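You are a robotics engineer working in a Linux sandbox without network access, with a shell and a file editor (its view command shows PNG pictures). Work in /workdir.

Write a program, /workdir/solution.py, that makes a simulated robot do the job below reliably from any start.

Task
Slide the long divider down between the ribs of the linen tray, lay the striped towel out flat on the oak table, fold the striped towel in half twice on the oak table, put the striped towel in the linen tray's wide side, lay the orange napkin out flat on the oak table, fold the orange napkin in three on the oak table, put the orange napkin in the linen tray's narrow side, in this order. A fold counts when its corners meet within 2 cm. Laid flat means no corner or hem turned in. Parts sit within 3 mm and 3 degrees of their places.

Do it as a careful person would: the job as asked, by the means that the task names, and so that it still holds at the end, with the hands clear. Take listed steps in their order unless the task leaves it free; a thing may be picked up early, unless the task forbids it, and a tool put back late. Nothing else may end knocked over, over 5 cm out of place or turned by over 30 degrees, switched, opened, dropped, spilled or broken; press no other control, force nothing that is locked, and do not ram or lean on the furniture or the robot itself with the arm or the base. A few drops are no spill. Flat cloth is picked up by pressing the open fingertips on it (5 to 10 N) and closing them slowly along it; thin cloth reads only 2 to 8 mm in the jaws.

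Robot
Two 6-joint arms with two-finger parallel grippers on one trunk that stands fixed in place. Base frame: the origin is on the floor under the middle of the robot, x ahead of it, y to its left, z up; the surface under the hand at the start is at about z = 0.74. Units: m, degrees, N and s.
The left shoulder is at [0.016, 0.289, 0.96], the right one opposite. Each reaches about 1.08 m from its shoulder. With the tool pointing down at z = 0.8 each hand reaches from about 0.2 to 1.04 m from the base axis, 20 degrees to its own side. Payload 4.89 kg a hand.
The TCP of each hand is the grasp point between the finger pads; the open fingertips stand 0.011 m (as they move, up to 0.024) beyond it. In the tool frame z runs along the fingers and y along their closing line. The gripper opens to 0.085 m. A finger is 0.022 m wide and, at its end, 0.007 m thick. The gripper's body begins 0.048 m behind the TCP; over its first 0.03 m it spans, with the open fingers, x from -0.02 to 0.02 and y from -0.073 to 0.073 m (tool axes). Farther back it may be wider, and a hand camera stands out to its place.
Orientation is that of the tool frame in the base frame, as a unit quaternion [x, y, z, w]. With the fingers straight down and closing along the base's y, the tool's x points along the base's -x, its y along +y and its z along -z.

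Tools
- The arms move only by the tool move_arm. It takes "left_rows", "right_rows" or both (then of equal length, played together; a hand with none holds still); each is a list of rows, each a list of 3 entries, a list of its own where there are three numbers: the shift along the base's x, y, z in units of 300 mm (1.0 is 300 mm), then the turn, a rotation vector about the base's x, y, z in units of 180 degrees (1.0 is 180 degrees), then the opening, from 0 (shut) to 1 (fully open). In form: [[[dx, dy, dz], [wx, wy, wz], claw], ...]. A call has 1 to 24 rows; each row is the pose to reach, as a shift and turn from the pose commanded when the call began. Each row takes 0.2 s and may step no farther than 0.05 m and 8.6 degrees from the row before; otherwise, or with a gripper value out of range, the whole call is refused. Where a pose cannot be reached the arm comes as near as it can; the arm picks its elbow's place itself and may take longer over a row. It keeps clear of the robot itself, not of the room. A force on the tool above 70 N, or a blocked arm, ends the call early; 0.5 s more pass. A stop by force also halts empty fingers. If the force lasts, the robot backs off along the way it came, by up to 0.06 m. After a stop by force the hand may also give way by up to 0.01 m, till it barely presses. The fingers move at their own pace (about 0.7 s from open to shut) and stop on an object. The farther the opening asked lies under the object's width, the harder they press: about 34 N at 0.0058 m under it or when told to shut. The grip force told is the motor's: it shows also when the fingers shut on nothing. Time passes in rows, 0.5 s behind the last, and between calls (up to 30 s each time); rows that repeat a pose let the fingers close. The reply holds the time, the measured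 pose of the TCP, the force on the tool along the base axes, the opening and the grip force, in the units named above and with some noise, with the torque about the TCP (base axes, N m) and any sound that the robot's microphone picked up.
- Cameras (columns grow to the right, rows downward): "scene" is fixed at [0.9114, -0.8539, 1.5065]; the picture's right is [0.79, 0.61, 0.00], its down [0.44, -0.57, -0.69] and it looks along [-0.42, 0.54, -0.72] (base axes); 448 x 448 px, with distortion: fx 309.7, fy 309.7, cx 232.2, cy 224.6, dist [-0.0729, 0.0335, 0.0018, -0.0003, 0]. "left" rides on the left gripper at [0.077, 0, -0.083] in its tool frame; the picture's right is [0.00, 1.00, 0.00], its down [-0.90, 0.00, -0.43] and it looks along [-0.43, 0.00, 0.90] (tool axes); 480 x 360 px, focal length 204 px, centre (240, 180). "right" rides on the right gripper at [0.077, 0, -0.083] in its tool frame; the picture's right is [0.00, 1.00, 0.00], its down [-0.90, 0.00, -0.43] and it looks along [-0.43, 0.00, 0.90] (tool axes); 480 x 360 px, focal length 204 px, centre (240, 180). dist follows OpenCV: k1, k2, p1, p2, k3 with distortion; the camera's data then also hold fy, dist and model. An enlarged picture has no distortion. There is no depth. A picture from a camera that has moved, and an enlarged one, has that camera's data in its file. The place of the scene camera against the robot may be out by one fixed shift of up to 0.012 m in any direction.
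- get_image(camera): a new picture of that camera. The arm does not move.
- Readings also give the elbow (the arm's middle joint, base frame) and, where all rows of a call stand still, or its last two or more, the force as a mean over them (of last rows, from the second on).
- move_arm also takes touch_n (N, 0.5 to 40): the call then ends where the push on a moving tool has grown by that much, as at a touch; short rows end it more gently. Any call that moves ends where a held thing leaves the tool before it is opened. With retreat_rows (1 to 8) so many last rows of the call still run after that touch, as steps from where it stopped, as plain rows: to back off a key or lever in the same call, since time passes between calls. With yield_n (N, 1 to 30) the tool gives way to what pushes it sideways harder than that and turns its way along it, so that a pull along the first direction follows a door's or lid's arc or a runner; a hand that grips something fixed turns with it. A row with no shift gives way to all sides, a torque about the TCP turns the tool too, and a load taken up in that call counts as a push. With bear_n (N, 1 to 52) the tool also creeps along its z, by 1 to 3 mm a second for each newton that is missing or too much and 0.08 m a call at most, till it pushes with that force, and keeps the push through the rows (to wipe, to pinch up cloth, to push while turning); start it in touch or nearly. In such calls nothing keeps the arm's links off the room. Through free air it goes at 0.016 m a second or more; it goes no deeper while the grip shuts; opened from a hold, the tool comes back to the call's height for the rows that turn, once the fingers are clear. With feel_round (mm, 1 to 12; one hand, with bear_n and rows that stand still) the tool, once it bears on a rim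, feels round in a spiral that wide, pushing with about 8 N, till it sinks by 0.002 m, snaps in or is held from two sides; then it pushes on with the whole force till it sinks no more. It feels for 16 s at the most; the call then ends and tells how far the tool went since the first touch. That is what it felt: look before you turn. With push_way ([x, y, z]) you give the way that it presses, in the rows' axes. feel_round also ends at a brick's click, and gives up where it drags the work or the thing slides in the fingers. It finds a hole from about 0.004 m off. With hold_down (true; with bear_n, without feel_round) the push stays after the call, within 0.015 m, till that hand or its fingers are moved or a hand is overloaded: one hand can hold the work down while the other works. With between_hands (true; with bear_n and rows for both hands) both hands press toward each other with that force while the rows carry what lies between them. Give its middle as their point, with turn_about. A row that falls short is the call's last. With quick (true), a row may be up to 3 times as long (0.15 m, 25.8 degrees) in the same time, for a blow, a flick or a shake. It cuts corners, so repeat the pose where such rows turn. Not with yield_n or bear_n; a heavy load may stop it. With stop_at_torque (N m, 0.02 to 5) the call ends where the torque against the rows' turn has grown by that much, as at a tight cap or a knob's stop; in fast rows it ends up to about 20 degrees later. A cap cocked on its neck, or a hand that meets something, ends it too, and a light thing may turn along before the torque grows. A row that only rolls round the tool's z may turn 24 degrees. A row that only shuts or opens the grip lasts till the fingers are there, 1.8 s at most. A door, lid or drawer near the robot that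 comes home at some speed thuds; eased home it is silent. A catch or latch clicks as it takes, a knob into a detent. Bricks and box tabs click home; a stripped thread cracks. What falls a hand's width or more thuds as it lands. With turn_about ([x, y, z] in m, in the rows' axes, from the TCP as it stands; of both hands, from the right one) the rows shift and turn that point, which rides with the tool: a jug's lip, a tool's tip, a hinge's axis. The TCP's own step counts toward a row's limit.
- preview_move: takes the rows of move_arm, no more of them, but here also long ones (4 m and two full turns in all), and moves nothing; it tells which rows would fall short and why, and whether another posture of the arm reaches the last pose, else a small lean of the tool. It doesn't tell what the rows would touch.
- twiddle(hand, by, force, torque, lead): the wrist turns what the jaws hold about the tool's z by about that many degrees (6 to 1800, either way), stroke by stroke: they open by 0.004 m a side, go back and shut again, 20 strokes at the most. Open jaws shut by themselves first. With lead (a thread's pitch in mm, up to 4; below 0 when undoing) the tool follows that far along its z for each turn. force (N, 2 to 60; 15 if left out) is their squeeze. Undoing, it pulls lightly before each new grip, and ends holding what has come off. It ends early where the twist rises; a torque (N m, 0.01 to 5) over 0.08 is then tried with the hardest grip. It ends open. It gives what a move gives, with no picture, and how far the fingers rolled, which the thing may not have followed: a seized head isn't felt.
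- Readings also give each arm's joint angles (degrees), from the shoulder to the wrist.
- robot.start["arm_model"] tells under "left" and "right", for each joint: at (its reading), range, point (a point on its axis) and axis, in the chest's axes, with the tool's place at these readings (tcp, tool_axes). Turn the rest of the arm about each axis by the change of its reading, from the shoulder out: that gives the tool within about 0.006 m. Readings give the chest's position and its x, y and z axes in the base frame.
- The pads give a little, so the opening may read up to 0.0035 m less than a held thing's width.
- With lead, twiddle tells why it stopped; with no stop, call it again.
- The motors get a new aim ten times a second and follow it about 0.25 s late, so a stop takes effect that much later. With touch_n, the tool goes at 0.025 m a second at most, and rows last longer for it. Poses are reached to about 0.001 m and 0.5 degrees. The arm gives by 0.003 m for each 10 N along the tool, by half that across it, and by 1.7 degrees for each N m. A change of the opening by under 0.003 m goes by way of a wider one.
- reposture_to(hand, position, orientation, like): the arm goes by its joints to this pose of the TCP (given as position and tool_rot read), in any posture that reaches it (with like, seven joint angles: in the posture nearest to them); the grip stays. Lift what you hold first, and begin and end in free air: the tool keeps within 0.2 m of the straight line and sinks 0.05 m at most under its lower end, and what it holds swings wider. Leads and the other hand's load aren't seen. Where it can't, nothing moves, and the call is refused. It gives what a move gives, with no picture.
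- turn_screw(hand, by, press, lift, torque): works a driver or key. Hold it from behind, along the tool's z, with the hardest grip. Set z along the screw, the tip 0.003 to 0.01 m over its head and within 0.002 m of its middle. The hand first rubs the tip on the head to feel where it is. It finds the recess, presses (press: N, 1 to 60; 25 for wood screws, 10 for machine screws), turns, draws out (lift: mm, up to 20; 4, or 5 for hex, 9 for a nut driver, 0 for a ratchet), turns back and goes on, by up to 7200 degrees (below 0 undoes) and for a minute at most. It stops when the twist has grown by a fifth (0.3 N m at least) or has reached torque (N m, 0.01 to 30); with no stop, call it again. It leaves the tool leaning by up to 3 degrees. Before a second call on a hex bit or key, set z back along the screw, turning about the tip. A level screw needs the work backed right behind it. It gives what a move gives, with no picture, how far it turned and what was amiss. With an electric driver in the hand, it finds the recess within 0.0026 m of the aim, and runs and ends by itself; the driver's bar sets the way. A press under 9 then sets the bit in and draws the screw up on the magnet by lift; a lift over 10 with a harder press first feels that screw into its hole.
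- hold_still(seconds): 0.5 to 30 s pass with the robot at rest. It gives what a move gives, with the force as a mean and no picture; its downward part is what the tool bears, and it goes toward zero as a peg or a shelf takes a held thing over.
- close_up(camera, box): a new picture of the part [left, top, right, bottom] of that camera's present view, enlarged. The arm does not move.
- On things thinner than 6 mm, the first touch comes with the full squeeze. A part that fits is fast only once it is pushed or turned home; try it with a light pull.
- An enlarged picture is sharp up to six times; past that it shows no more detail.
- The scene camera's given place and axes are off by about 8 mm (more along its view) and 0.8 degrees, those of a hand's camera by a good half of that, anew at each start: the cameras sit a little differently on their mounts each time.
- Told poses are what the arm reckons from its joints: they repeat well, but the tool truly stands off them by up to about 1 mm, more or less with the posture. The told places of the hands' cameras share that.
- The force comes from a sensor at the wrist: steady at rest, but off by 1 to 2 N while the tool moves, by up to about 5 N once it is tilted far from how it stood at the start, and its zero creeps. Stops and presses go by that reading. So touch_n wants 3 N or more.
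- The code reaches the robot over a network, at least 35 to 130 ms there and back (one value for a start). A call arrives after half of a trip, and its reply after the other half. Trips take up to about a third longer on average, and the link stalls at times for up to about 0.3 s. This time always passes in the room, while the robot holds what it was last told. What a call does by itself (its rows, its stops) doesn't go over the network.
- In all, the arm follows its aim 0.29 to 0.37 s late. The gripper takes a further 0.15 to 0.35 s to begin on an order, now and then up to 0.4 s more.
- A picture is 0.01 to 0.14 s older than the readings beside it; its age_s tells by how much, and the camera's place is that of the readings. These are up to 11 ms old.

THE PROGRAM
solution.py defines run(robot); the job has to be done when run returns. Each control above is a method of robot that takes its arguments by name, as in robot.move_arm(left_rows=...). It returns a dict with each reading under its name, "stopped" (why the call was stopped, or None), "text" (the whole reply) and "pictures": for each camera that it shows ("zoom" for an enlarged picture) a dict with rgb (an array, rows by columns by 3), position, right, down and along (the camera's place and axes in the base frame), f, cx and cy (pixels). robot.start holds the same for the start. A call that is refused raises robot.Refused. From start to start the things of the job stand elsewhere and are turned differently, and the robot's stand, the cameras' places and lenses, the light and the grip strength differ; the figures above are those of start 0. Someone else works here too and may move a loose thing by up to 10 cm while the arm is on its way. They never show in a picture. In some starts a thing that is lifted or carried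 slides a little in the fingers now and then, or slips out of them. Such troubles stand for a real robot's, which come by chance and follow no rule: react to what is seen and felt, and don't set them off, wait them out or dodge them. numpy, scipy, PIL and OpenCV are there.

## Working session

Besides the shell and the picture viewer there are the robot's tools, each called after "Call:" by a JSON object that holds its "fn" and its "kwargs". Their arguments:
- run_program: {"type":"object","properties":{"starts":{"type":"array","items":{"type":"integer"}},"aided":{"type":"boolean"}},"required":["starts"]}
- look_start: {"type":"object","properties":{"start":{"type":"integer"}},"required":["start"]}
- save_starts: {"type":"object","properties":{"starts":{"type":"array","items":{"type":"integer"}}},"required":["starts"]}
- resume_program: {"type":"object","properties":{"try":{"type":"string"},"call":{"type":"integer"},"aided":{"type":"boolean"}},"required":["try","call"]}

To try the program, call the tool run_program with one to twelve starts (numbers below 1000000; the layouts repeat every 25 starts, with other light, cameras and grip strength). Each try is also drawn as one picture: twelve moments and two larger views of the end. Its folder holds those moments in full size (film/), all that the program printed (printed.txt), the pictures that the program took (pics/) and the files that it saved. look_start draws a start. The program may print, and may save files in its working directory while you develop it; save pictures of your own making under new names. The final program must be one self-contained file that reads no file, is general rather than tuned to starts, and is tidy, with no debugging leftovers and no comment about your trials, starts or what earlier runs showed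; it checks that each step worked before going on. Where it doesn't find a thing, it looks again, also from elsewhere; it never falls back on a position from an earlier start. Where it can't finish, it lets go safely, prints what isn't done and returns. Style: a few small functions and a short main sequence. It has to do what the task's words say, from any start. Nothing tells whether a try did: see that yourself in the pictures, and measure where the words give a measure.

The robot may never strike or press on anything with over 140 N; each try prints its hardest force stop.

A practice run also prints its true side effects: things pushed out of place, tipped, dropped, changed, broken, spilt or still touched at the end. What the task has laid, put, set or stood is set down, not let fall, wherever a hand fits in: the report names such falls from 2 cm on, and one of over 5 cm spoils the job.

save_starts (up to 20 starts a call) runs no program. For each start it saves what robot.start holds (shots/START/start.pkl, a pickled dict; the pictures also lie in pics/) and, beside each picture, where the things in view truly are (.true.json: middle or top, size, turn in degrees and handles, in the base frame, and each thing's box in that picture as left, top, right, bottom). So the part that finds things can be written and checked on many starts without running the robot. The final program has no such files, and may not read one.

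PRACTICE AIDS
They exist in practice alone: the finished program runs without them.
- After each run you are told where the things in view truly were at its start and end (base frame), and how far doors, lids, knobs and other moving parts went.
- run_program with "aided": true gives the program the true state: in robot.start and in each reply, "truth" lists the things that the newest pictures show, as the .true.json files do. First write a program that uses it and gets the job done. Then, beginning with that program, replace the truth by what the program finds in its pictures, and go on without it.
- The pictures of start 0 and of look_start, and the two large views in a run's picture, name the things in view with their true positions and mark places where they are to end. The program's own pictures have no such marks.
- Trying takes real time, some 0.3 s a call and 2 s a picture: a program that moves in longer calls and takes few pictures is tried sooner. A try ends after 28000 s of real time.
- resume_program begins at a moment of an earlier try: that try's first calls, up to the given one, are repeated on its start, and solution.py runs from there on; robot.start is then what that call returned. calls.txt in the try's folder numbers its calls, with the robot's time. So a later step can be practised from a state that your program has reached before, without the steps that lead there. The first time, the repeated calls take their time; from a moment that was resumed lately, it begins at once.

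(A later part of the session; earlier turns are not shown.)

```bash
cd /workdir; cat dev/p/1_base.py dev/p/2_see.py dev/p/3_scene.py
```

```text
"""Fit the divider into the linen tray, then flatten, fold and stow the towel and the napkin."""
from dataclasses import dataclass, replace
from itertools import product

import cv2
import numpy as np
from scipy.ndimage import gaussian_filter1d
from scipy.spatial.transform import Rotation as Rot

X, Y, UP = np.eye(3)
HANDS = ("left", "right")
SHOULDER = {"left": np.array([0.06, 0.42, 0.96]), "right": np.array([0.06, -0.42, 0.96])}
TABLE = 0.74                            # height of the table top
TIP = 0.024                             # from the TCP to the shut fingertips
WRIST = 0.266                           # from the wrist to the shut fingertips
CAMERA = np.array([0.077, 0, -0.107])   # from the shut fingertips to the camera, in tool axes
OPEN, PINCH = 0.085, 0.046              # the widest opening, and that from which cloth is pinched
LEAN = -17                              # keeps the wrist off the robot's body at the table's near edge
PRESS, GIVE = 8.0, 0.0003               # the push on cloth, and how far the arm gives for each newton

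TABLE_SIZE, MOULDING = np.array([0.78, 1.2]), 0.01   # the flat top, and the edge round it
TRAY_SIZE = np.array([0.36, 0.35, 0.045])
DIVIDER_SIZE = np.array([0.344, 0.008, 0.05])
SEAT = 0.03                             # height of the seated divider's middle above the table
BEVEL = 0.002                           # radius of the wooden edges
SLOT = -0.03                            # across the tray, from its middle
WIDE_SIDE, NARROW_SIDE = (0.071, 0.194), (-0.101, 0.134)   # the middle and the width of each

# Weights on the logarithm of red, green and blue. HUE does not change with the light's colour.
HUE, GREY, BRIGHT = np.array([[-1, 1.5, -0.5], [-1, 0, 1], [0.5, 0.5, 0]])
PALE_WOOD = HUE + 0.04 * BRIGHT
DARK_WOOD = -HUE + 0.1 * GREY - 0.15 * BRIGHT
ORANGE = -HUE - 0.2 * GREY + 0.03 * BRIGHT


class Failed(Exception):
    """A step cannot be finished."""


    """A thing was moved, missed or lost: the step has to begin again with a new look."""


# ---------------------------------------------------------------- geometry

def length(v):
    return np.linalg.norm(v, axis=-1)


def unit(v):
    return v / length(v)[..., None]


def level(v):
    return unit(v * (X + Y))


def best(candidates):
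    return max(candidates, key=lambda candidate: candidate[0])


def heading(v):
    return np.degrees(np.arctan2(v[1], v[0]))


def turn(axis, angle):
    return Rot.from_rotvec(axis * np.radians(angle))


def way(angle):
    return turn(UP, angle).apply(X)


def at(p, height=0.0):
    """The point at this height above the table."""
    return np.array([p[0], p[1], TABLE + height])


def middle(*points):
    return at(np.mean(points, 0))


def tool(yaw=0.0, pitch=0.0):
    """Fingers down, closing across the direction yaw; pitch leans the wrist back from it."""
    return turn(UP, yaw) * turn(Y, 180 - pitch)


def twist(rot):
    """The turn away from the wrist's middle position; going along it never winds the wrist up."""
    return (rot * tool().inv()).as_rotvec()


def grid(low, high, step, height=0.0):
    x, y = np.mgrid[low[0]:high[0]:step, low[1]:high[1]:step]
    return np.dstack([x, y, np.full(x.shape, TABLE + height)])


@dataclass
class Box:
    """A rigid thing; its shade is higher inside its outline than outside."""
    centre: np.ndarray
    rot: Rot
    size: np.ndarray
    shade: np.ndarray

    def point(self, local):
        return self.centre + self.rot.apply(local)

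    def moved(self, change):
        return replace(self, centre=self.point(change[:3]), rot=self.rot * Rot.from_rotvec(change[3:]))

    def outline(self, eye):
        """The middle and direction, in the box's axes, of each edge that bounds it as seen from eye."""
        eye, half = self.rot.inv().apply(eye - self.centre), self.size / 2
        for (along, u, v), a, b in product(((X, Y, UP), (Y, UP, X), (UP, X, Y)), (-1, 1), (-1, 1)):
            if (a * eye @ u > half @ u) != (b * eye @ v > half @ v):
                yield (a * u + b * v) * (half - BEVEL), along


# ---------------------------------------------------------------- moving

class Arms:
    """Moves the hands through goals of the form {hand: (fingertip place, orientation, opening)}."""

    def __init__(self, robot):
        self.robot, self.last, self.aim = robot, robot.start, {}
        for hand in HANDS:
            self.aim[hand] = (*self.pose(hand), OPEN)

    def pose(self, hand):
        rot = Rot.from_quat(self.last[hand + "_tool_rot"])
        return self.last[hand + "_position"] + rot.apply(UP * TIP), rot

    def width(self, hand):
        return self.last[hand + "_gripper_width"]

    def holds(self, hand):
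        return self.aim[hand][2] < 1e-6 and self.width(hand) > 0.0008

    def push(self, hand):
        return self.last[hand + "_contact_force"][2]

    def path(self, goals, step, rows):
        """Cut the way into rows; what a goal leaves out stays as it is."""
        now, path = {h: self.aim[h] for h in goals[0]}, []
        for goal in goals:
            goal = {h: [old if new is None else new for new, old in zip((*goal[h], None, None), now[h])]
                    for h in now}
            spin = {h: twist(goal[h][1]) - twist(now[h][1]) for h in now}
            count = max(max(length(goal[h][0] - now[h][0]) / step, length(spin[h]) / 0.14, rows) for h in now)
            for t in np.linspace(0, 1, int(np.ceil(count)) + 1)[1:]:
                path.append({h: (p + t * (goal[h][0] - p), Rot.from_rotvec(twist(rot) + t * spin[h]) * tool(),
                                 gap + t * (goal[h][2] - gap)) for h, (p, rot, gap) in now.items()})
            now = path[-1]
        return path

    def row(self, hand, pose):
        (p0, rot0, _), (p, rot, gap) = self.aim[hand], pose
        shift = p - p0 - (rot.apply(UP) - rot0.apply(UP)) * TIP
        spin = (rot * rot0.inv()).as_rotvec()
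        return [(shift / 0.3).tolist(), (spin / np.pi).tolist(), float(np.clip(gap / OPEN, 0, 1))]

    def go(self, *goals, step=0.045, rows=1, hold=0, **options):
        """Pass through the goals; returns why the move fell short, or None."""
        path = self.path(goals, step, rows)
        path += path[-1:] * hold
        while path:
            part, hands = path[:24], list(path[0])
            self.last = self.robot.move_arm(
                **{h + "_rows": [self.row(h, poses[h]) for poses in part] for h in hands}, **options)
            short = "out of reach" in self.last["text"] and any(
                length(self.pose(h)[0] - part[-1][h][0]) > 0.003 for h in hands)
            stop = self.last["stopped"] or ("out of reach" if short else None)
            if not stop:
                self.aim.update(part[-1])
                path = path[24:]
                continue
            self.aim.update({h: (*self.pose(h), self.aim[h][2]) for h in hands})
            if "left the tool" not in stop or any(part[-1][h][2] < 1e-6 and not self.holds(h) for h in hands):
                return stop
            # Fingers that merely come off a cloth are reported as a loss too; go on from the row reached.
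            off = [sum(length(poses[h][0] - self.aim[h][0]) for h in hands) for poses in part]
            reached = np.argmin(off - 1e-4 * np.arange(len(off)))
            path = self.path(path[min(reached + 1, len(path) - 1):], 0.045, 1)
        return None

    def shift(self, hands, by, gap=None, **options):
        return self.go({h: (self.aim[h][0] + by, None, gap) for h in hands}, **options)


def reach(hand, p, rot, nearest=0.335):
    """The goal for this pose, leaned as little as the arm needs to get there."""
    axis = np.cross(UP, level(p - rot.apply(UP * WRIST) - SHOULDER[hand]))
    for angle in sorted(range(-40, 41, 2), key=abs):
        leaned = turn(axis, angle) * rot
        wrist = p - leaned.apply(UP * WRIST) - SHOULDER[hand]
        radius = length(wrist[:2])
        if radius > nearest and np.hypot(np.sqrt(radius ** 2 - 0.134 ** 2) - 0.1, wrist[2]) < 0.79:
            return {hand: (p, leaned)}
    return {hand: (p, rot)}


# ---------------------------------------------------------------- seeing

class Camera:
    def __init__(self, arms, hand):
        self.arms, self.hand = arms, hand
        self.mount = np.zeros(6)    # how far it is shifted and turned from its told place
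        self.offset = np.zeros(3)   # how far its arm's reckoning is from the left arm's
        self.oak = np.zeros(3)      # the log colour that it gives the table

    def aim(self, target, offset, yaw):
        """The goal that puts the camera at this offset from the target, seen clear of the fingers."""
        rot = tool(yaw, np.degrees(np.arctan2(-way(yaw) @ offset, offset[2])) - 8)
        p, rot = reach(self.hand, target + offset - rot.apply(CAMERA), rot)[self.hand]
        return {self.hand: (p, rot, OPEN)}

    def look(self, target=None, offset=None, yaw=90):
        if target is not None:
            self.arms.go(self.aim(target, offset, yaw), hold=3)
        return View(self, self.arms.robot.get_image(camera=self.hand)["pictures"][self.hand])

    def close_ups(self, view, points):
        """Enlarged pictures round those of the points that the present view shows."""
        half, views = np.array([48, 36]), []
        for pixel in view.pixels(points)[np.isfinite(view.colours(points)[:, 0])]:
            centre = np.clip(pixel.astype(int), half, view.rgb.shape[1::-1] - half)
            reply = self.arms.robot.close_up(camera=self.hand, box=np.r_[centre - half, centre + half].tolist())
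            views.append(View(self, reply["pictures"]["zoom"]))
        return views


class View:
    def __init__(self, camera, picture):
        self.camera, self.rgb = camera, picture["rgb"].astype(np.float32)
        self.place = np.array(picture["position"])
        self.axes = np.array([picture[name] for name in ("right", "down", "along")])
        self.focal, self.centre = picture["f"], np.array([picture["cx"], picture["cy"]]) - 0.5

    def frame(self):
        """The camera's corrected place and axes."""
        mount, place = self.camera.mount, self.place + self.camera.offset
        return place + mount[:3] @ self.axes, Rot.from_rotvec(mount[3:]).as_matrix() @ self.axes

    def pixels(self, points):
        eye, axes = self.frame()
        seen = (points - eye) @ axes.T
        return self.centre + self.focal * seen[..., :2] / np.maximum(seen[..., 2:], 0.01)

    def colours(self, points):
        """Log colour, relative to oak, at each point; NaN outside the picture and behind the fingers."""
        pixels = self.pixels(points).reshape(len(points), -1, 2).astype(np.float32)
        rgb = cv2.remap(self.rgb, pixels, None, cv2.INTER_LINEAR, borderValue=(np.nan,) * 3)
        u, v = np.moveaxis((pixels - self.centre) / self.focal, -1, 0)
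        rgb[v > np.where(abs(u) < 0.25, 0.6, 0.14)] = np.nan
        return np.log(rgb + 8).reshape(points.shape) - self.camera.oak


def average(values, axis=0):
    """The mean of the values that are known."""
    count = np.isfinite(values).sum(axis)
    return np.nansum(values, axis) / np.where(count, count, np.nan)


def mosaic(views, points):
    return average([view.colours(points) for view in views])


def best_rectangle(points, shades, size, yaws):
    """How much a rectangle stands out from its border at best, with its place and yaw there."""
    step = points[1, 0, 0] - points[0, 0, 0]
    cells = np.dstack(np.mgrid[-60:61, -60:61]) * step
    found = []
    for yaw in yaws:
        beyond = (abs(cells @ turn(UP, yaw).as_matrix()[:2, :2]) - np.divide(size, 2)).max(-1)
        inside, border = beyond < 0, abs(beyond - 0.02) < 0.015
        match = cv2.filter2D(np.nan_to_num(shades), -1, inside / inside.sum() - border / border.sum())
        found.append((match.max(), points.reshape(-1, 3)[match.argmax()], yaw))
    return best(found)


def edge_marks(view, box, span):
    """Steps of shade within span of the box's outline: (spot, edge direction, ray), and the spots tried."""
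    (eye, axes), marks, tried = view.frame(), [], 0
    step = length(box.centre - eye) / view.focal / 3
    blur = max(3.5, span / step / 8)
    margin = int(2 * blur)
    across = BEVEL + np.arange(-int(span / step) - margin - 2, int(span / step) + margin + 3) * step
    for centre, along in box.outline(eye):
        half = box.size @ along / 2 - 0.011
        spots = centre + np.outer(np.linspace(-half, half, int(half / 0.007) + 1), along)
        points, edge = box.point(spots), box.rot.apply(along)
        out = unit(np.cross(edge, points[0] - eye))
        out *= np.sign(out @ (points[0] - box.centre))
        patch = across[:, None, None] * out + np.linspace(-0.007, 0.007, 21)[:, None] * edge
        shades = view.colours(points[:, None, None] + patch).mean(2) @ box.shade
        for spot, point, shade in zip(spots, points, shades):
            if np.isfinite(shade).all():
                tried += 1
                fall = -gaussian_filter1d(shade, blur, order=1, mode="nearest")[margin:-margin] * blur * 2.5
                if fall.max() > 0.05 and 0 < fall.argmax() < len(fall) - 1:
                    marks.append((spot, along, axes @ (point + across[margin + fall.argmax()] * out - eye)))
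    return np.reshape(marks, (-1, 3, 3)), tried


def misses(view, box, marks):
    """How far each mark's ray passes outside its edge."""
    (eye, axes), rot = view.frame(), box.rot.as_matrix()
    spots, normals = marks[:, 0] @ rot.T, unit(np.cross(marks[:, 1] @ rot.T, marks[:, 2] @ axes))
    return ((eye - box.centre - spots) * normals).sum(1) * np.sign((spots * normals).sum(1)) - BEVEL


def solve(errors, values, doubt):
    """Least squares that ignores outliers more and more; doubt is how large each value may well be."""
    for scale in np.geomspace(8, 1, 8 if len(values) else 0):
        now = errors(values)
        slopes = np.array([errors(values + nudge) - now for nudge in 1e-6 * np.eye(len(values))]) / 1e-6
        weighted = slopes / (1 + (now / scale) ** 2) ** 2
        values = values - np.linalg.solve(weighted @ slopes.T + np.diag(doubt ** -2),
                                          weighted @ now + values / doubt ** 2)
    return values


def fit(box, views, free, spans, cameras=()):
    """Fit the free shifts and turns of a box, and the mounts of the cameras given, to its outline.

    Returns the box and the share of the outline that bears it out."""
    free = np.eye(6)[list(free)]
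    for span in spans if views else ():
        marks, tried = zip(*(edge_marks(view, box, span) for view in views))
        noise = [span / 12 + 0.4 * length(box.centre - view.place) / view.focal for view in views]

        def errors(values):
            for camera, mount in zip(cameras, values[len(free):].reshape(-1, 6)):
                camera.mount = mount
            moved = box.moved(values[:len(free)] @ free)
            return np.concatenate([misses(v, moved, m) / n for v, m, n in zip(views, marks, noise)])

        start = np.concatenate([np.zeros(len(free)), *(camera.mount for camera in cameras)])
        values = solve(errors, start, np.where(np.arange(len(start)) < len(free), 0.2, 0.01))
        share = np.sum(abs(errors(values)) < 2) / max(sum(tried), 12)
        box = box.moved(values[:len(free)] @ free)
    return box, share if views else 0.0


# ---------------------------------------------------------------- table and tray

ON_TABLE, IN_ITS_PLANE, ANY_WAY = (0, 1, 5), (0, 2, 4), range(6)   # the ways a box may move in a fit
BESIDE_TRAY = (-0.03, -0.31, 0.33)


class Bench:
    """The robot's arms and cameras, and what they have found of the table and the tray."""

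    def __init__(self, robot):
        self.arms = Arms(robot)
        self.left, self.right = (Camera(self.arms, hand) for hand in HANDS)
        self.near = self.end = self.tray = None   # x of the table's near edge, y of its left end

    def table(self, step, height=0.0, margin=0.0):
        """A grid over the table, this far in from its edges."""
        low = np.array([self.near, self.end - TABLE_SIZE[1]])
        return grid(low + margin, low + TABLE_SIZE - margin, step, height)

    def place(self, back, aside=0.0):
        """A point on the free part of the table, right of the tray, this far from the near edge."""
        return at([self.near + back, self.end - 0.815 + aside])

    def park(self, hand):
        """Take a hand out of the other's way."""
        lane = self.place(0)[1]
        y, yaw = (lane + 0.46, -45) if hand == "left" else (min(lane - 0.4, -0.5), 45)
        if length(self.arms.aim[hand][0] - at([0.5, y], 0.23)) > 0.01:
            self.arms.go({hand: (at([0.5, y], 0.23), tool(yaw))})

    def watch(self):
        """Take a view of the whole tray from its side with the right camera."""
        return self.right.look(self.tray.centre, BESIDE_TRAY, 90)


def find_table(bench, views):
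    """Find the near and left edges, where the yellow of the oak gives way to the floor."""
    points = grid([0.1, 0.1], [0.75, 1.0], 0.002)
    rgb = np.exp(mosaic(views, points) + bench.left.oak)
    yellow, edges = cv2.GaussianBlur(np.maximum(rgb @ [0.3, 1, -1.3], 0), (3, 3), 2), []
    for axis, inward in ((0, 1), (1, -1)):
        inner, outer = (np.roll(yellow, sign * inward * 3, axis) for sign in (-1, 1))
        rise = np.nansum(inner - outer, 1 - axis)
        peak = 10 + np.argmax(np.nansum((inner - outer) / (outer + 40), 1 - axis)[10:-10])
        around = slice(peak - 7, peak + 8)
        weights = np.maximum(rise[around] - rise[peak] / 4, 1e-6)
        edges.append(np.average(points.take(0, 1 - axis)[around, axis], weights=weights))
    bench.near, bench.end = edges[0] + MOULDING, edges[1] - MOULDING


def learn_oak(bench, views):
    colours = mosaic(views, bench.table(0.01)[2:15]).reshape(-1, 3)
    views[0].camera.oak += np.nan_to_num(average(colours))


def spot_tray(bench, views):
    points = bench.table(0.005, TRAY_SIZE[2])
    colours = mosaic(views, points)
    pale = np.clip(colours @ HUE, 0, 0.15) * (colours @ GREY < 0.45)
    _, centre, yaw = best_rectangle(points, pale, TRAY_SIZE[:2], range(-39, 40, 3))
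    tray = Box(at(centre, TRAY_SIZE[2] / 2), turn(UP, yaw), TRAY_SIZE, PALE_WOOD)
    return fit(tray, views, ON_TABLE, (0.025, 0.012))[0]


def rim_views(view, tray):
    corners = np.array(list(product((-0.43, 0.43), (-0.46, 0.46), [0.1]))) * TRAY_SIZE
    return view.camera.close_ups(view, tray.point(corners))


def calibrate(camera, tray, free, poses):
    """Find the error of a camera's mount from the way the tray's rim looks in several poses."""
    whole, close = [], []
    for offset, yaw in poses:
        whole.append(camera.look(tray.centre, offset, yaw))
        close += rim_views(whole[-1], tray)
    tray, _ = fit(tray, whole, free, (0.018, 0.005), [camera])
    tray, share = fit(tray, close, free, (0.003, 0.0012), [camera])
    if share < 0.6:
        camera.mount = np.zeros(6)
        raise Again("the tray is not seen clearly")
    return tray, whole


def survey(bench):
    """Find the table and the tray, and calibrate both cameras."""
    bench.arms.go({"right": (at([0.5, -0.45], 0.35), tool())})
    wide = [bench.left.look(at([0.55, y]), [0, 0, 0.52], -90) for y in (0.15, 0.42, 0.7)]
    find_table(bench, wide)
    learn_oak(bench, wide)
    poses = ([-0.15, 0.05, 0.46], -90), ([0, 0.05, 0.44], -90), ([-0.07, -0.05, 0.44], 90)
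    bench.tray, _ = calibrate(bench.left, spot_tray(bench, wide), ON_TABLE, poses)
    find_table(bench, wide)
    bench.arms.shift(["left"], Y * 0.25)
    seen, views = calibrate(bench.right, bench.tray, ON_TABLE, (([-0.12, -0.1, 0.44], -90), (BESIDE_TRAY, 90)))
    bench.right.offset += bench.tray.centre - seen.centre
    learn_oak(bench, views)
```

```bash
cd /workdir; cat dev/p/4_divider.py dev/p/5_cloth.py
```

```text
def refind_tray(bench):
    """Measure the tray anew; it may have been nudged or moved."""
    tray, share = fit(bench.tray, rim_views(bench.watch(), bench.tray), ON_TABLE, (0.003, 0.0015))
    for offset in ([-0.1, -0.25, 0.48], [0, -0.3, 0.4], [-0.15, -0.15, 0.45]):
        if share > 0.6:
            bench.tray = tray
            return tray
        view = bench.right.look(bench.tray.centre, offset, 90)
        tray = spot_tray(bench, [view])
        tray, share = fit(tray, rim_views(view, tray), ON_TABLE, (0.008, 0.003, 0.0015))
        bench.watch()
    raise Again("the tray is not seen clearly")


# ---------------------------------------------------------------- divider

def end_views(view, divider):
    return view.camera.close_ups(view, divider.point(np.outer([-0.12, 0.12], X)))


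def sight_divider(bench, target, offset):
    """The darkest bar in a view: how clear it is, its middle, the eye, the rays to its ends, and close-ups."""
    view = bench.left.look(target, offset, -90 * np.sign(offset[1]))
    (eye, _), table = view.frame(), bench.table(0.005)
    points = table + (eye - table) * 0.03 / (eye[2] - TABLE)   # at the divider's height, seen against the table
    dark = np.clip(view.colours(points) @ DARK_WOOD - 0.05, 0, 0.3)
    dark -= cv2.blur(np.nan_to_num(dark), (21, 21)) / cv2.blur(np.isfinite(dark) + 1e-6, (21, 21))
    score, centre, yaw = best_rectangle(points, dark, (DIVIDER_SIZE[0], 0.03), range(-90, 90, 2))
    bar = Box(centre, turn(UP, yaw), DIVIDER_SIZE, DARK_WOOD)
    return score, centre, eye, unit(bar.point(np.outer([-0.17, 0.17], X)) - eye), end_views(view, bar)


def crossing(eyes, rays):
    """The point nearest to all rays."""
    across = [np.eye(3) - np.outer(ray, ray) for ray in rays]
    return np.linalg.solve(sum(across), sum(a @ eye for a, eye in zip(across, eyes)))


def find_divider(bench, target):
    """Look at the divider from both sides and from above; it may stand, lean or lie anywhere about the tray."""
    for back, aside, needed in ((0.06, 0.24, 0.55), (0.1, 0.22, 0.55), (0.06, 0.16, 0.45), (0.03, 0.12, 0.35)):
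        sights = [sight_divider(bench, target, [-back, y, 0.45]) for y in (-aside, aside)]
        _, _, eyes, rays, close = zip(*sights)
        (a, b), target = (crossing(eyes, pair) for pair in zip(*rays)), at(best(sights)[1])
        slope = np.degrees(np.arcsin(unit(b - a)[2]))
        guess, fits = Box((a + b) / 2, turn(UP, heading(b - a)) * turn(Y, -slope), DIVIDER_SIZE, DARK_WOOD), []
        if length(guess.centre - target) > 0.12:
            continue
        views = sum(close, end_views(bench.left.look(guess.centre, [-back, 0.02, 0.4], -90), guess))
        for roll in (0, -0.6, 0.6, 1.5):
            divider, share = fit(guess.moved(np.r_[0, 0, 0, roll, 0, 0]), views, ANY_WAY, (0.02, 0.012, 0.008, 0.004))
            lowest = divider.centre[2] - abs(divider.rot.as_matrix()[2]) @ DIVIDER_SIZE / 2
            if share > needed and length(divider.centre - guess.centre) < 0.04 and -0.007 < lowest - TABLE < 0.055:
                fits.append((share + 0.1 * (abs(divider.rot.apply(Y)[2]) < 0.1), divider))
        if fits:
            _, divider = best(fits)
            return divider.moved(np.r_[0, 0, 0, np.pi * (divider.rot.apply(UP) @ (Y + UP) < 0), 0, 0])
    raise Again("the divider is not found")


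def in_hand(arms, spot, hold):
    """Where the divider is when the fingertips are at spot and the tool is turned as hold, in its axes."""
    p, rot = arms.pose("left")
    return Box(p - (rot * hold.inv()).apply(spot), rot * hold.inv(), DIVIDER_SIZE, DARK_WOOD)


def take(arms, divider, spot, hold, width):
    """Grip the divider at spot, or up to 11 mm short of it if the fingertips meet something."""
    p, rot = divider.point(spot), divider.rot * hold
    back = rot.apply(-UP)
    arms.go({"left": (p + back * 0.07 + UP * 0.08, rot, width + 0.022)}, {"left": (p + back * 0.055,)})
    if arms.go({"left": (p,)}, touch_n=5):
        arms.shift(["left"], back * 0.0005)
    short = length(arms.pose("left")[0] - p)
    if short < 0.011:
        arms.shift(["left"], 0, 0.0, rows=3, hold=3)
    if abs(arms.width("left") - width) > 0.005:
        arms.shift(["left"], 0, width + 0.022, hold=2)
        arms.shift(["left"], back * (0.055 - short))
        raise Again("the divider is not gripped")
    return in_hand(arms, spot - hold.apply(UP * short), hold)


def carry(arms, divider, *places, **options):
    """Bring the held divider through these places (centre, orientation); returns where it then is."""
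    p, rot = arms.pose("left")
    spot, hold = divider.rot.inv().apply(p - divider.centre), divider.rot.inv() * rot
    arms.go(*({"left": (centre + turned.apply(spot), turned * hold)} for centre, turned in places),
            step=0.025, **options)
    if arms.width("left") < 0.003:
        raise Again("the divider slipped out of the fingers")
    return in_hand(arms, spot, hold)


def lay_on_edge(bench, divider):
    """Put a divider that lies flat over the table's left edge, so that a finger gets under it."""
    arms, ledge = bench.arms, [bench.near + 0.29, bench.end - 0.009]
    lying = turn(UP, -15) * turn(X, -90)
    tilt = np.clip(np.arcsin(divider.rot.apply(UP)[2]), -0.3, 0.3)   # following it would put a finger on the table
    divider = take(arms, divider.moved(np.r_[0, 0, 0, -tilt, 0, 0]), Y * 0.012, turn(X, 90) * tool(), DIVIDER_SIZE[2])
    divider = carry(arms, divider, (at(divider.centre, 0.075), divider.rot),
                    (at(ledge - Y[:2] * 0.02, 0.065), lying), (at(ledge, 0.025), lying))
    divider = carry(arms, divider, (at(ledge, 0.003), lying), touch_n=4)
    arms.shift(["left"], 0, 0.07, rows=3, hold=2)
    arms.shift(["left"], UP * 0.12)
    return replace(divider, centre=at(divider.centre, DIVIDER_SIZE[1] / 2))


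def slide_clear(bench, divider, tries=3):
    """Slide a fallen divider under the fingertips to where there is room to grip it."""
    arms, tray, start = bench.arms, bench.tray, at(divider.centre)
    across, along = tray.rot.inv().apply(start - tray.centre)[1], level(divider.rot.apply(X))
    goal = at(tray.point(Y * (WIDE_SIDE if across > SLOT else NARROW_SIDE)[0]))
    if abs(across) > TRAY_SIZE[1] / 2:
        goal = at([bench.near + 0.19, tray.point([-0.2, across + 0.005 * np.sign(across), 0])[1]])
    fallen = divider.rot.apply(UP)[2] < 0.93 and divider.centre[2] < TABLE + 0.04
    if not (tries and fallen) or start[1] > bench.end - 0.06 or length(goal - start) < 0.025:
        return divider
    arms.go({"left": (divider.centre + UP * 0.12, tool(heading(along) - 90), 0.04)},
            {"left": (divider.centre + UP * 0.035,)})
    arms.go({"left": (start,)}, touch_n=6)
    arms.shift(["left"], goal - start, step=0.012, bear_n=PRESS)
    arms.aim["left"] = (*arms.pose("left"), 0.04)
    arms.shift(["left"], UP * 0.1)
    return slide_clear(bench, find_divider(bench, goal), tries - 1)


def pick_up_divider(bench):
    bench.park("right")
    divider, spot = slide_clear(bench, find_divider(bench, at(bench.tray.centre + Y * 0.22))), -UP * 0.009
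    if divider.rot.apply(UP)[2] < 0.7:
        spot = np.array([-0.06, 0, 0.004])
        if divider.point(spot)[1] < bench.end + 0.006:
            divider = lay_on_edge(bench, divider)
    return take(bench.arms, divider, spot, tool(), DIVIDER_SIZE[1])


def measure_divider(bench, divider):
    """Where the divider truly is in the plane of the slot; it can shift and tilt in the fingers."""
    view = bench.right.look()
    divider, _ = fit(divider, [view], IN_ITS_PLANE, (0.025, 0.015, 0.008))
    return fit(divider, end_views(view, divider), IN_ITS_PLANE, (0.008, 0.004))


def raised(divider):
    """How far the higher end of the upright divider is above its seat."""
    return divider.point(np.outer([-0.5, 0.5], X) * DIVIDER_SIZE)[:, 2].max() - TABLE - SEAT


def insert_divider(bench):
    """Lower the divider with a small wiggle, so that each end finds its way between the ribs."""
    arms, divider = bench.arms, pick_up_divider(bench)
    for aside in (0, 0.0015, -0.0015, 0.003, -0.003, 0, 0.005, -0.005, 0.002, -0.002):
        divider = carry(arms, divider, (at(divider.centre, 0.09), divider.rot),
                        (at(divider.centre, 0.09), turn(UP, heading(divider.rot.apply(X)))),
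                        (at(bench.tray.point(Y * 0.26), 0.09), bench.tray.rot))
        tray = refind_tray(bench)
        seat, (divider, _) = at(tray.point(Y * SLOT), SEAT), measure_divider(bench, divider)
        divider = carry(arms, divider, (at(divider.centre, 0.09), tray.rot), (seat + UP * 0.055, tray.rot), hold=2)
        divider, _ = measure_divider(bench, divider)
        wiggle = [(seat + Y * aside + way(45 * k) * 0.0028 + UP * (0.042 - k * 0.0003),
                   turn(UP, 0.6 * np.sin(0.5 * k)) * tray.rot) for k in range(45)]
        divider, _ = measure_divider(bench, carry(arms, divider, *wiggle, (seat + Y * aside + UP * 0.026, tray.rot)))
        if raised(divider) < 0.031:
            divider = carry(arms, divider, (at(divider.centre, SEAT - 0.003), divider.rot), touch_n=12)
            divider, _ = measure_divider(bench, divider)
            if raised(divider) < 0.008:
                break
    else:
        raise Failed("the divider does not go between the ribs")
    arms.shift(["left"], 0, 0.03, rows=3, hold=2)
    arms.shift(["left"], UP * 0.15)
    divider, share = measure_divider(bench, replace(divider, centre=seat, rot=tray.rot))
    if share < 0.4 or abs(raised(divider)) > 0.006:
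        raise Again("the divider is not seated")


# ---------------------------------------------------------------- finding cloth

def disc(radius):
    return cv2.getStructuringElement(cv2.MORPH_ELLIPSE, (2 * radius + 1,) * 2)


def striped(colours, _):
    """Green, and the white beside it."""
    green = cv2.morphologyEx(np.uint8(colours @ HUE > 0.33), cv2.MORPH_OPEN, disc(1))
    return (colours @ ORANGE < -0.2) & (cv2.dilate(green, disc(5)) > 0)


def orange(colours, off_table):
    """What is nearer in colour to the orange beside it than to the wood round it."""
    floor = off_table & (colours @ (GREY - BRIGHT / 2) > 0.1)
    shade = cv2.GaussianBlur(colours @ ORANGE * ~floor, (3, 3), 1)
    patch = largest_patch(shade > max(0.6 * cv2.blur(np.nan_to_num(shade), (21, 21)).max(), 0.11))
    for _ in range(4):
        ring = (cv2.dilate(np.uint8(patch), disc(12)) > patch) & np.isfinite(shade)
        if ring.any():
            total, count = (cv2.blur(np.where(patch, values, 0), (41, 41)) for values in (np.nan_to_num(shade), 1.0))
            inside = (total + 0.002 * np.nanmedian(shade[patch])) / (count + 0.002)
            patch = largest_patch(shade > (np.fmax(inside, 0.11) + np.clip(np.median(shade[ring]), -0.04, 0.05)) / 2)
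    return patch


@dataclass
class Cloth:
    name: str
    pattern: callable
    long: float
    wide: float
    spots: np.ndarray = None     # what it covered when last seen
    corners: np.ndarray = None

    def side(self, direction):
        """The left and right end of the side that faces this way, then those of the opposite side."""
        turns = [np.roll(self.corners, k, 0)[[1, 0, 2, 3]] for k in range(4)]
        return max(turns, key=lambda c: level(c[0] + c[1] - c[2] - c[3]) @ direction)

    def ends(self, direction):
        """The middle of the side that faces this way, and that of the opposite side."""
        return self.side(direction).reshape(2, 2, 3).mean(1)

    def extent(self, direction):
        return length(np.subtract(*self.ends(direction)))

    def border(self, direction):
        """Where both open fingertips just reach the side that faces this way, and the way it faces."""
        a, b, _, _ = self.side(direction)
        out = np.cross(level(a - b), UP)
        ahead, aside = np.array([out, level(a - b)]) @ (self.spots - middle(a, b)).T
        depth = min(ahead[abs(aside - finger) < 0.005].max(initial=-0.05) for finger in (-0.043, 0.043))
        return middle(a, b) + out * (depth + 0.001), out

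    def misfit(self, long, wide):
        """How much longer each side is than that of a rectangle of this size."""
        sides = length(self.corners - np.roll(self.corners, 1, 0))
        return np.roll(sides, int(sides @ [1, -1, 1, -1] < 0)) - [long, wide, long, wide]


def largest_patch(mask):
    mask = cv2.morphologyEx(cv2.morphologyEx(np.uint8(mask), cv2.MORPH_OPEN, disc(1)), cv2.MORPH_CLOSE, disc(3))
    contours, _ = cv2.findContours(mask, cv2.RETR_EXTERNAL, cv2.CHAIN_APPROX_NONE)
    return cv2.drawContours(mask * 0, sorted(contours, key=cv2.contourArea)[-1:], -1, 1, cv2.FILLED) > 0


def outline(bench, view, cloth, least=3):
    """The spots that the cloth covers, their corners (anticlockwise), and whether all of it is in view."""
    points = bench.table(0.002, 0, -0.06)[:-22, 30:]
    colours = view.colours(points + UP * 0.003)
    red, green, blue = np.moveaxis(colours, -1, 0)
    overexposed = red + view.camera.oak[0] > np.log(248)
    red[overexposed] = np.maximum(red, 2 * green - blue)[overexposed]
    patch = largest_patch(cloth.pattern(colours, (points[..., 0] < bench.near) | (points[..., 1] > bench.end)))
    if cv2.erode(np.uint8(patch), disc(least)).sum() < 300:
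        return None, None, False
    spots = points[patch]
    angle = cv2.minAreaRect(np.float32(spots[:, :2]))[2]
    diagonals = np.array([way(angle + 45 + 90 * k) for k in range(4)])
    corners = spots[np.argmax(spots @ diagonals.T, 0)] + diagonals * 0.004
    return spots, corners, np.isfinite(colours[cv2.dilate(np.uint8(patch), disc(3)) > 0]).all()


def find(bench, cloth, place, yaw=90):
    """Look down on the cloth; where it is not wholly in view, look again from elsewhere."""
    elsewhere = [bench.place(*spot) for spot in ((0.4, 0), (0.4, -0.24), (0.15, 0.5), (0.48, 0.5), (0.4, 0.15))]
    for attempt in range(8):
        left = place[1] > bench.place(0, 0.22)[1]
        camera, other = (bench.left, "right") if left else (bench.right, "left")
        offset = [np.clip(place[0], 0.3 if left else 0.42, 0.72) - place[0], 0, min(0.44 + 0.03 * attempt, 0.56)]
        bench.park(other)
        view = camera.look(at(place), offset, 0 if left else yaw)
        cloth.spots, cloth.corners, whole = outline(bench, view, cloth, 8)
        if whole:
            return cloth
        place = elsewhere[attempt % 5] if cloth.corners is None else middle(*cloth.corners)
    raise Failed(f"the {cloth.name} is not found")


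def corner_near(bench, camera, cloth, corner, shift):
    """Where the camera sees a corner of the cloth that has been drawn along by about this shift."""
    spots, outward = outline(bench, camera.look(), cloth)[0], level(corner - middle(*cloth.corners))
    seen = corner + shift if spots is None else spots[np.argmax(spots @ outward)] + outward * 0.003
    return seen if length(seen - corner - shift) < 0.04 else corner + shift


def still_there(bench, cloth):
    """Make sure, with the hands just above it, that the cloth has not been moved."""
    known = np.float32(cloth.corners[:, :2])
    for camera in (bench.left, bench.right):
        _, corners, _ = outline(bench, camera.look(), cloth)
        if corners is None or min(cv2.pointPolygonTest(known, tuple(p[:2]), True) for p in corners) < -0.018:
            raise Again(f"the {cloth.name} has been moved")
```

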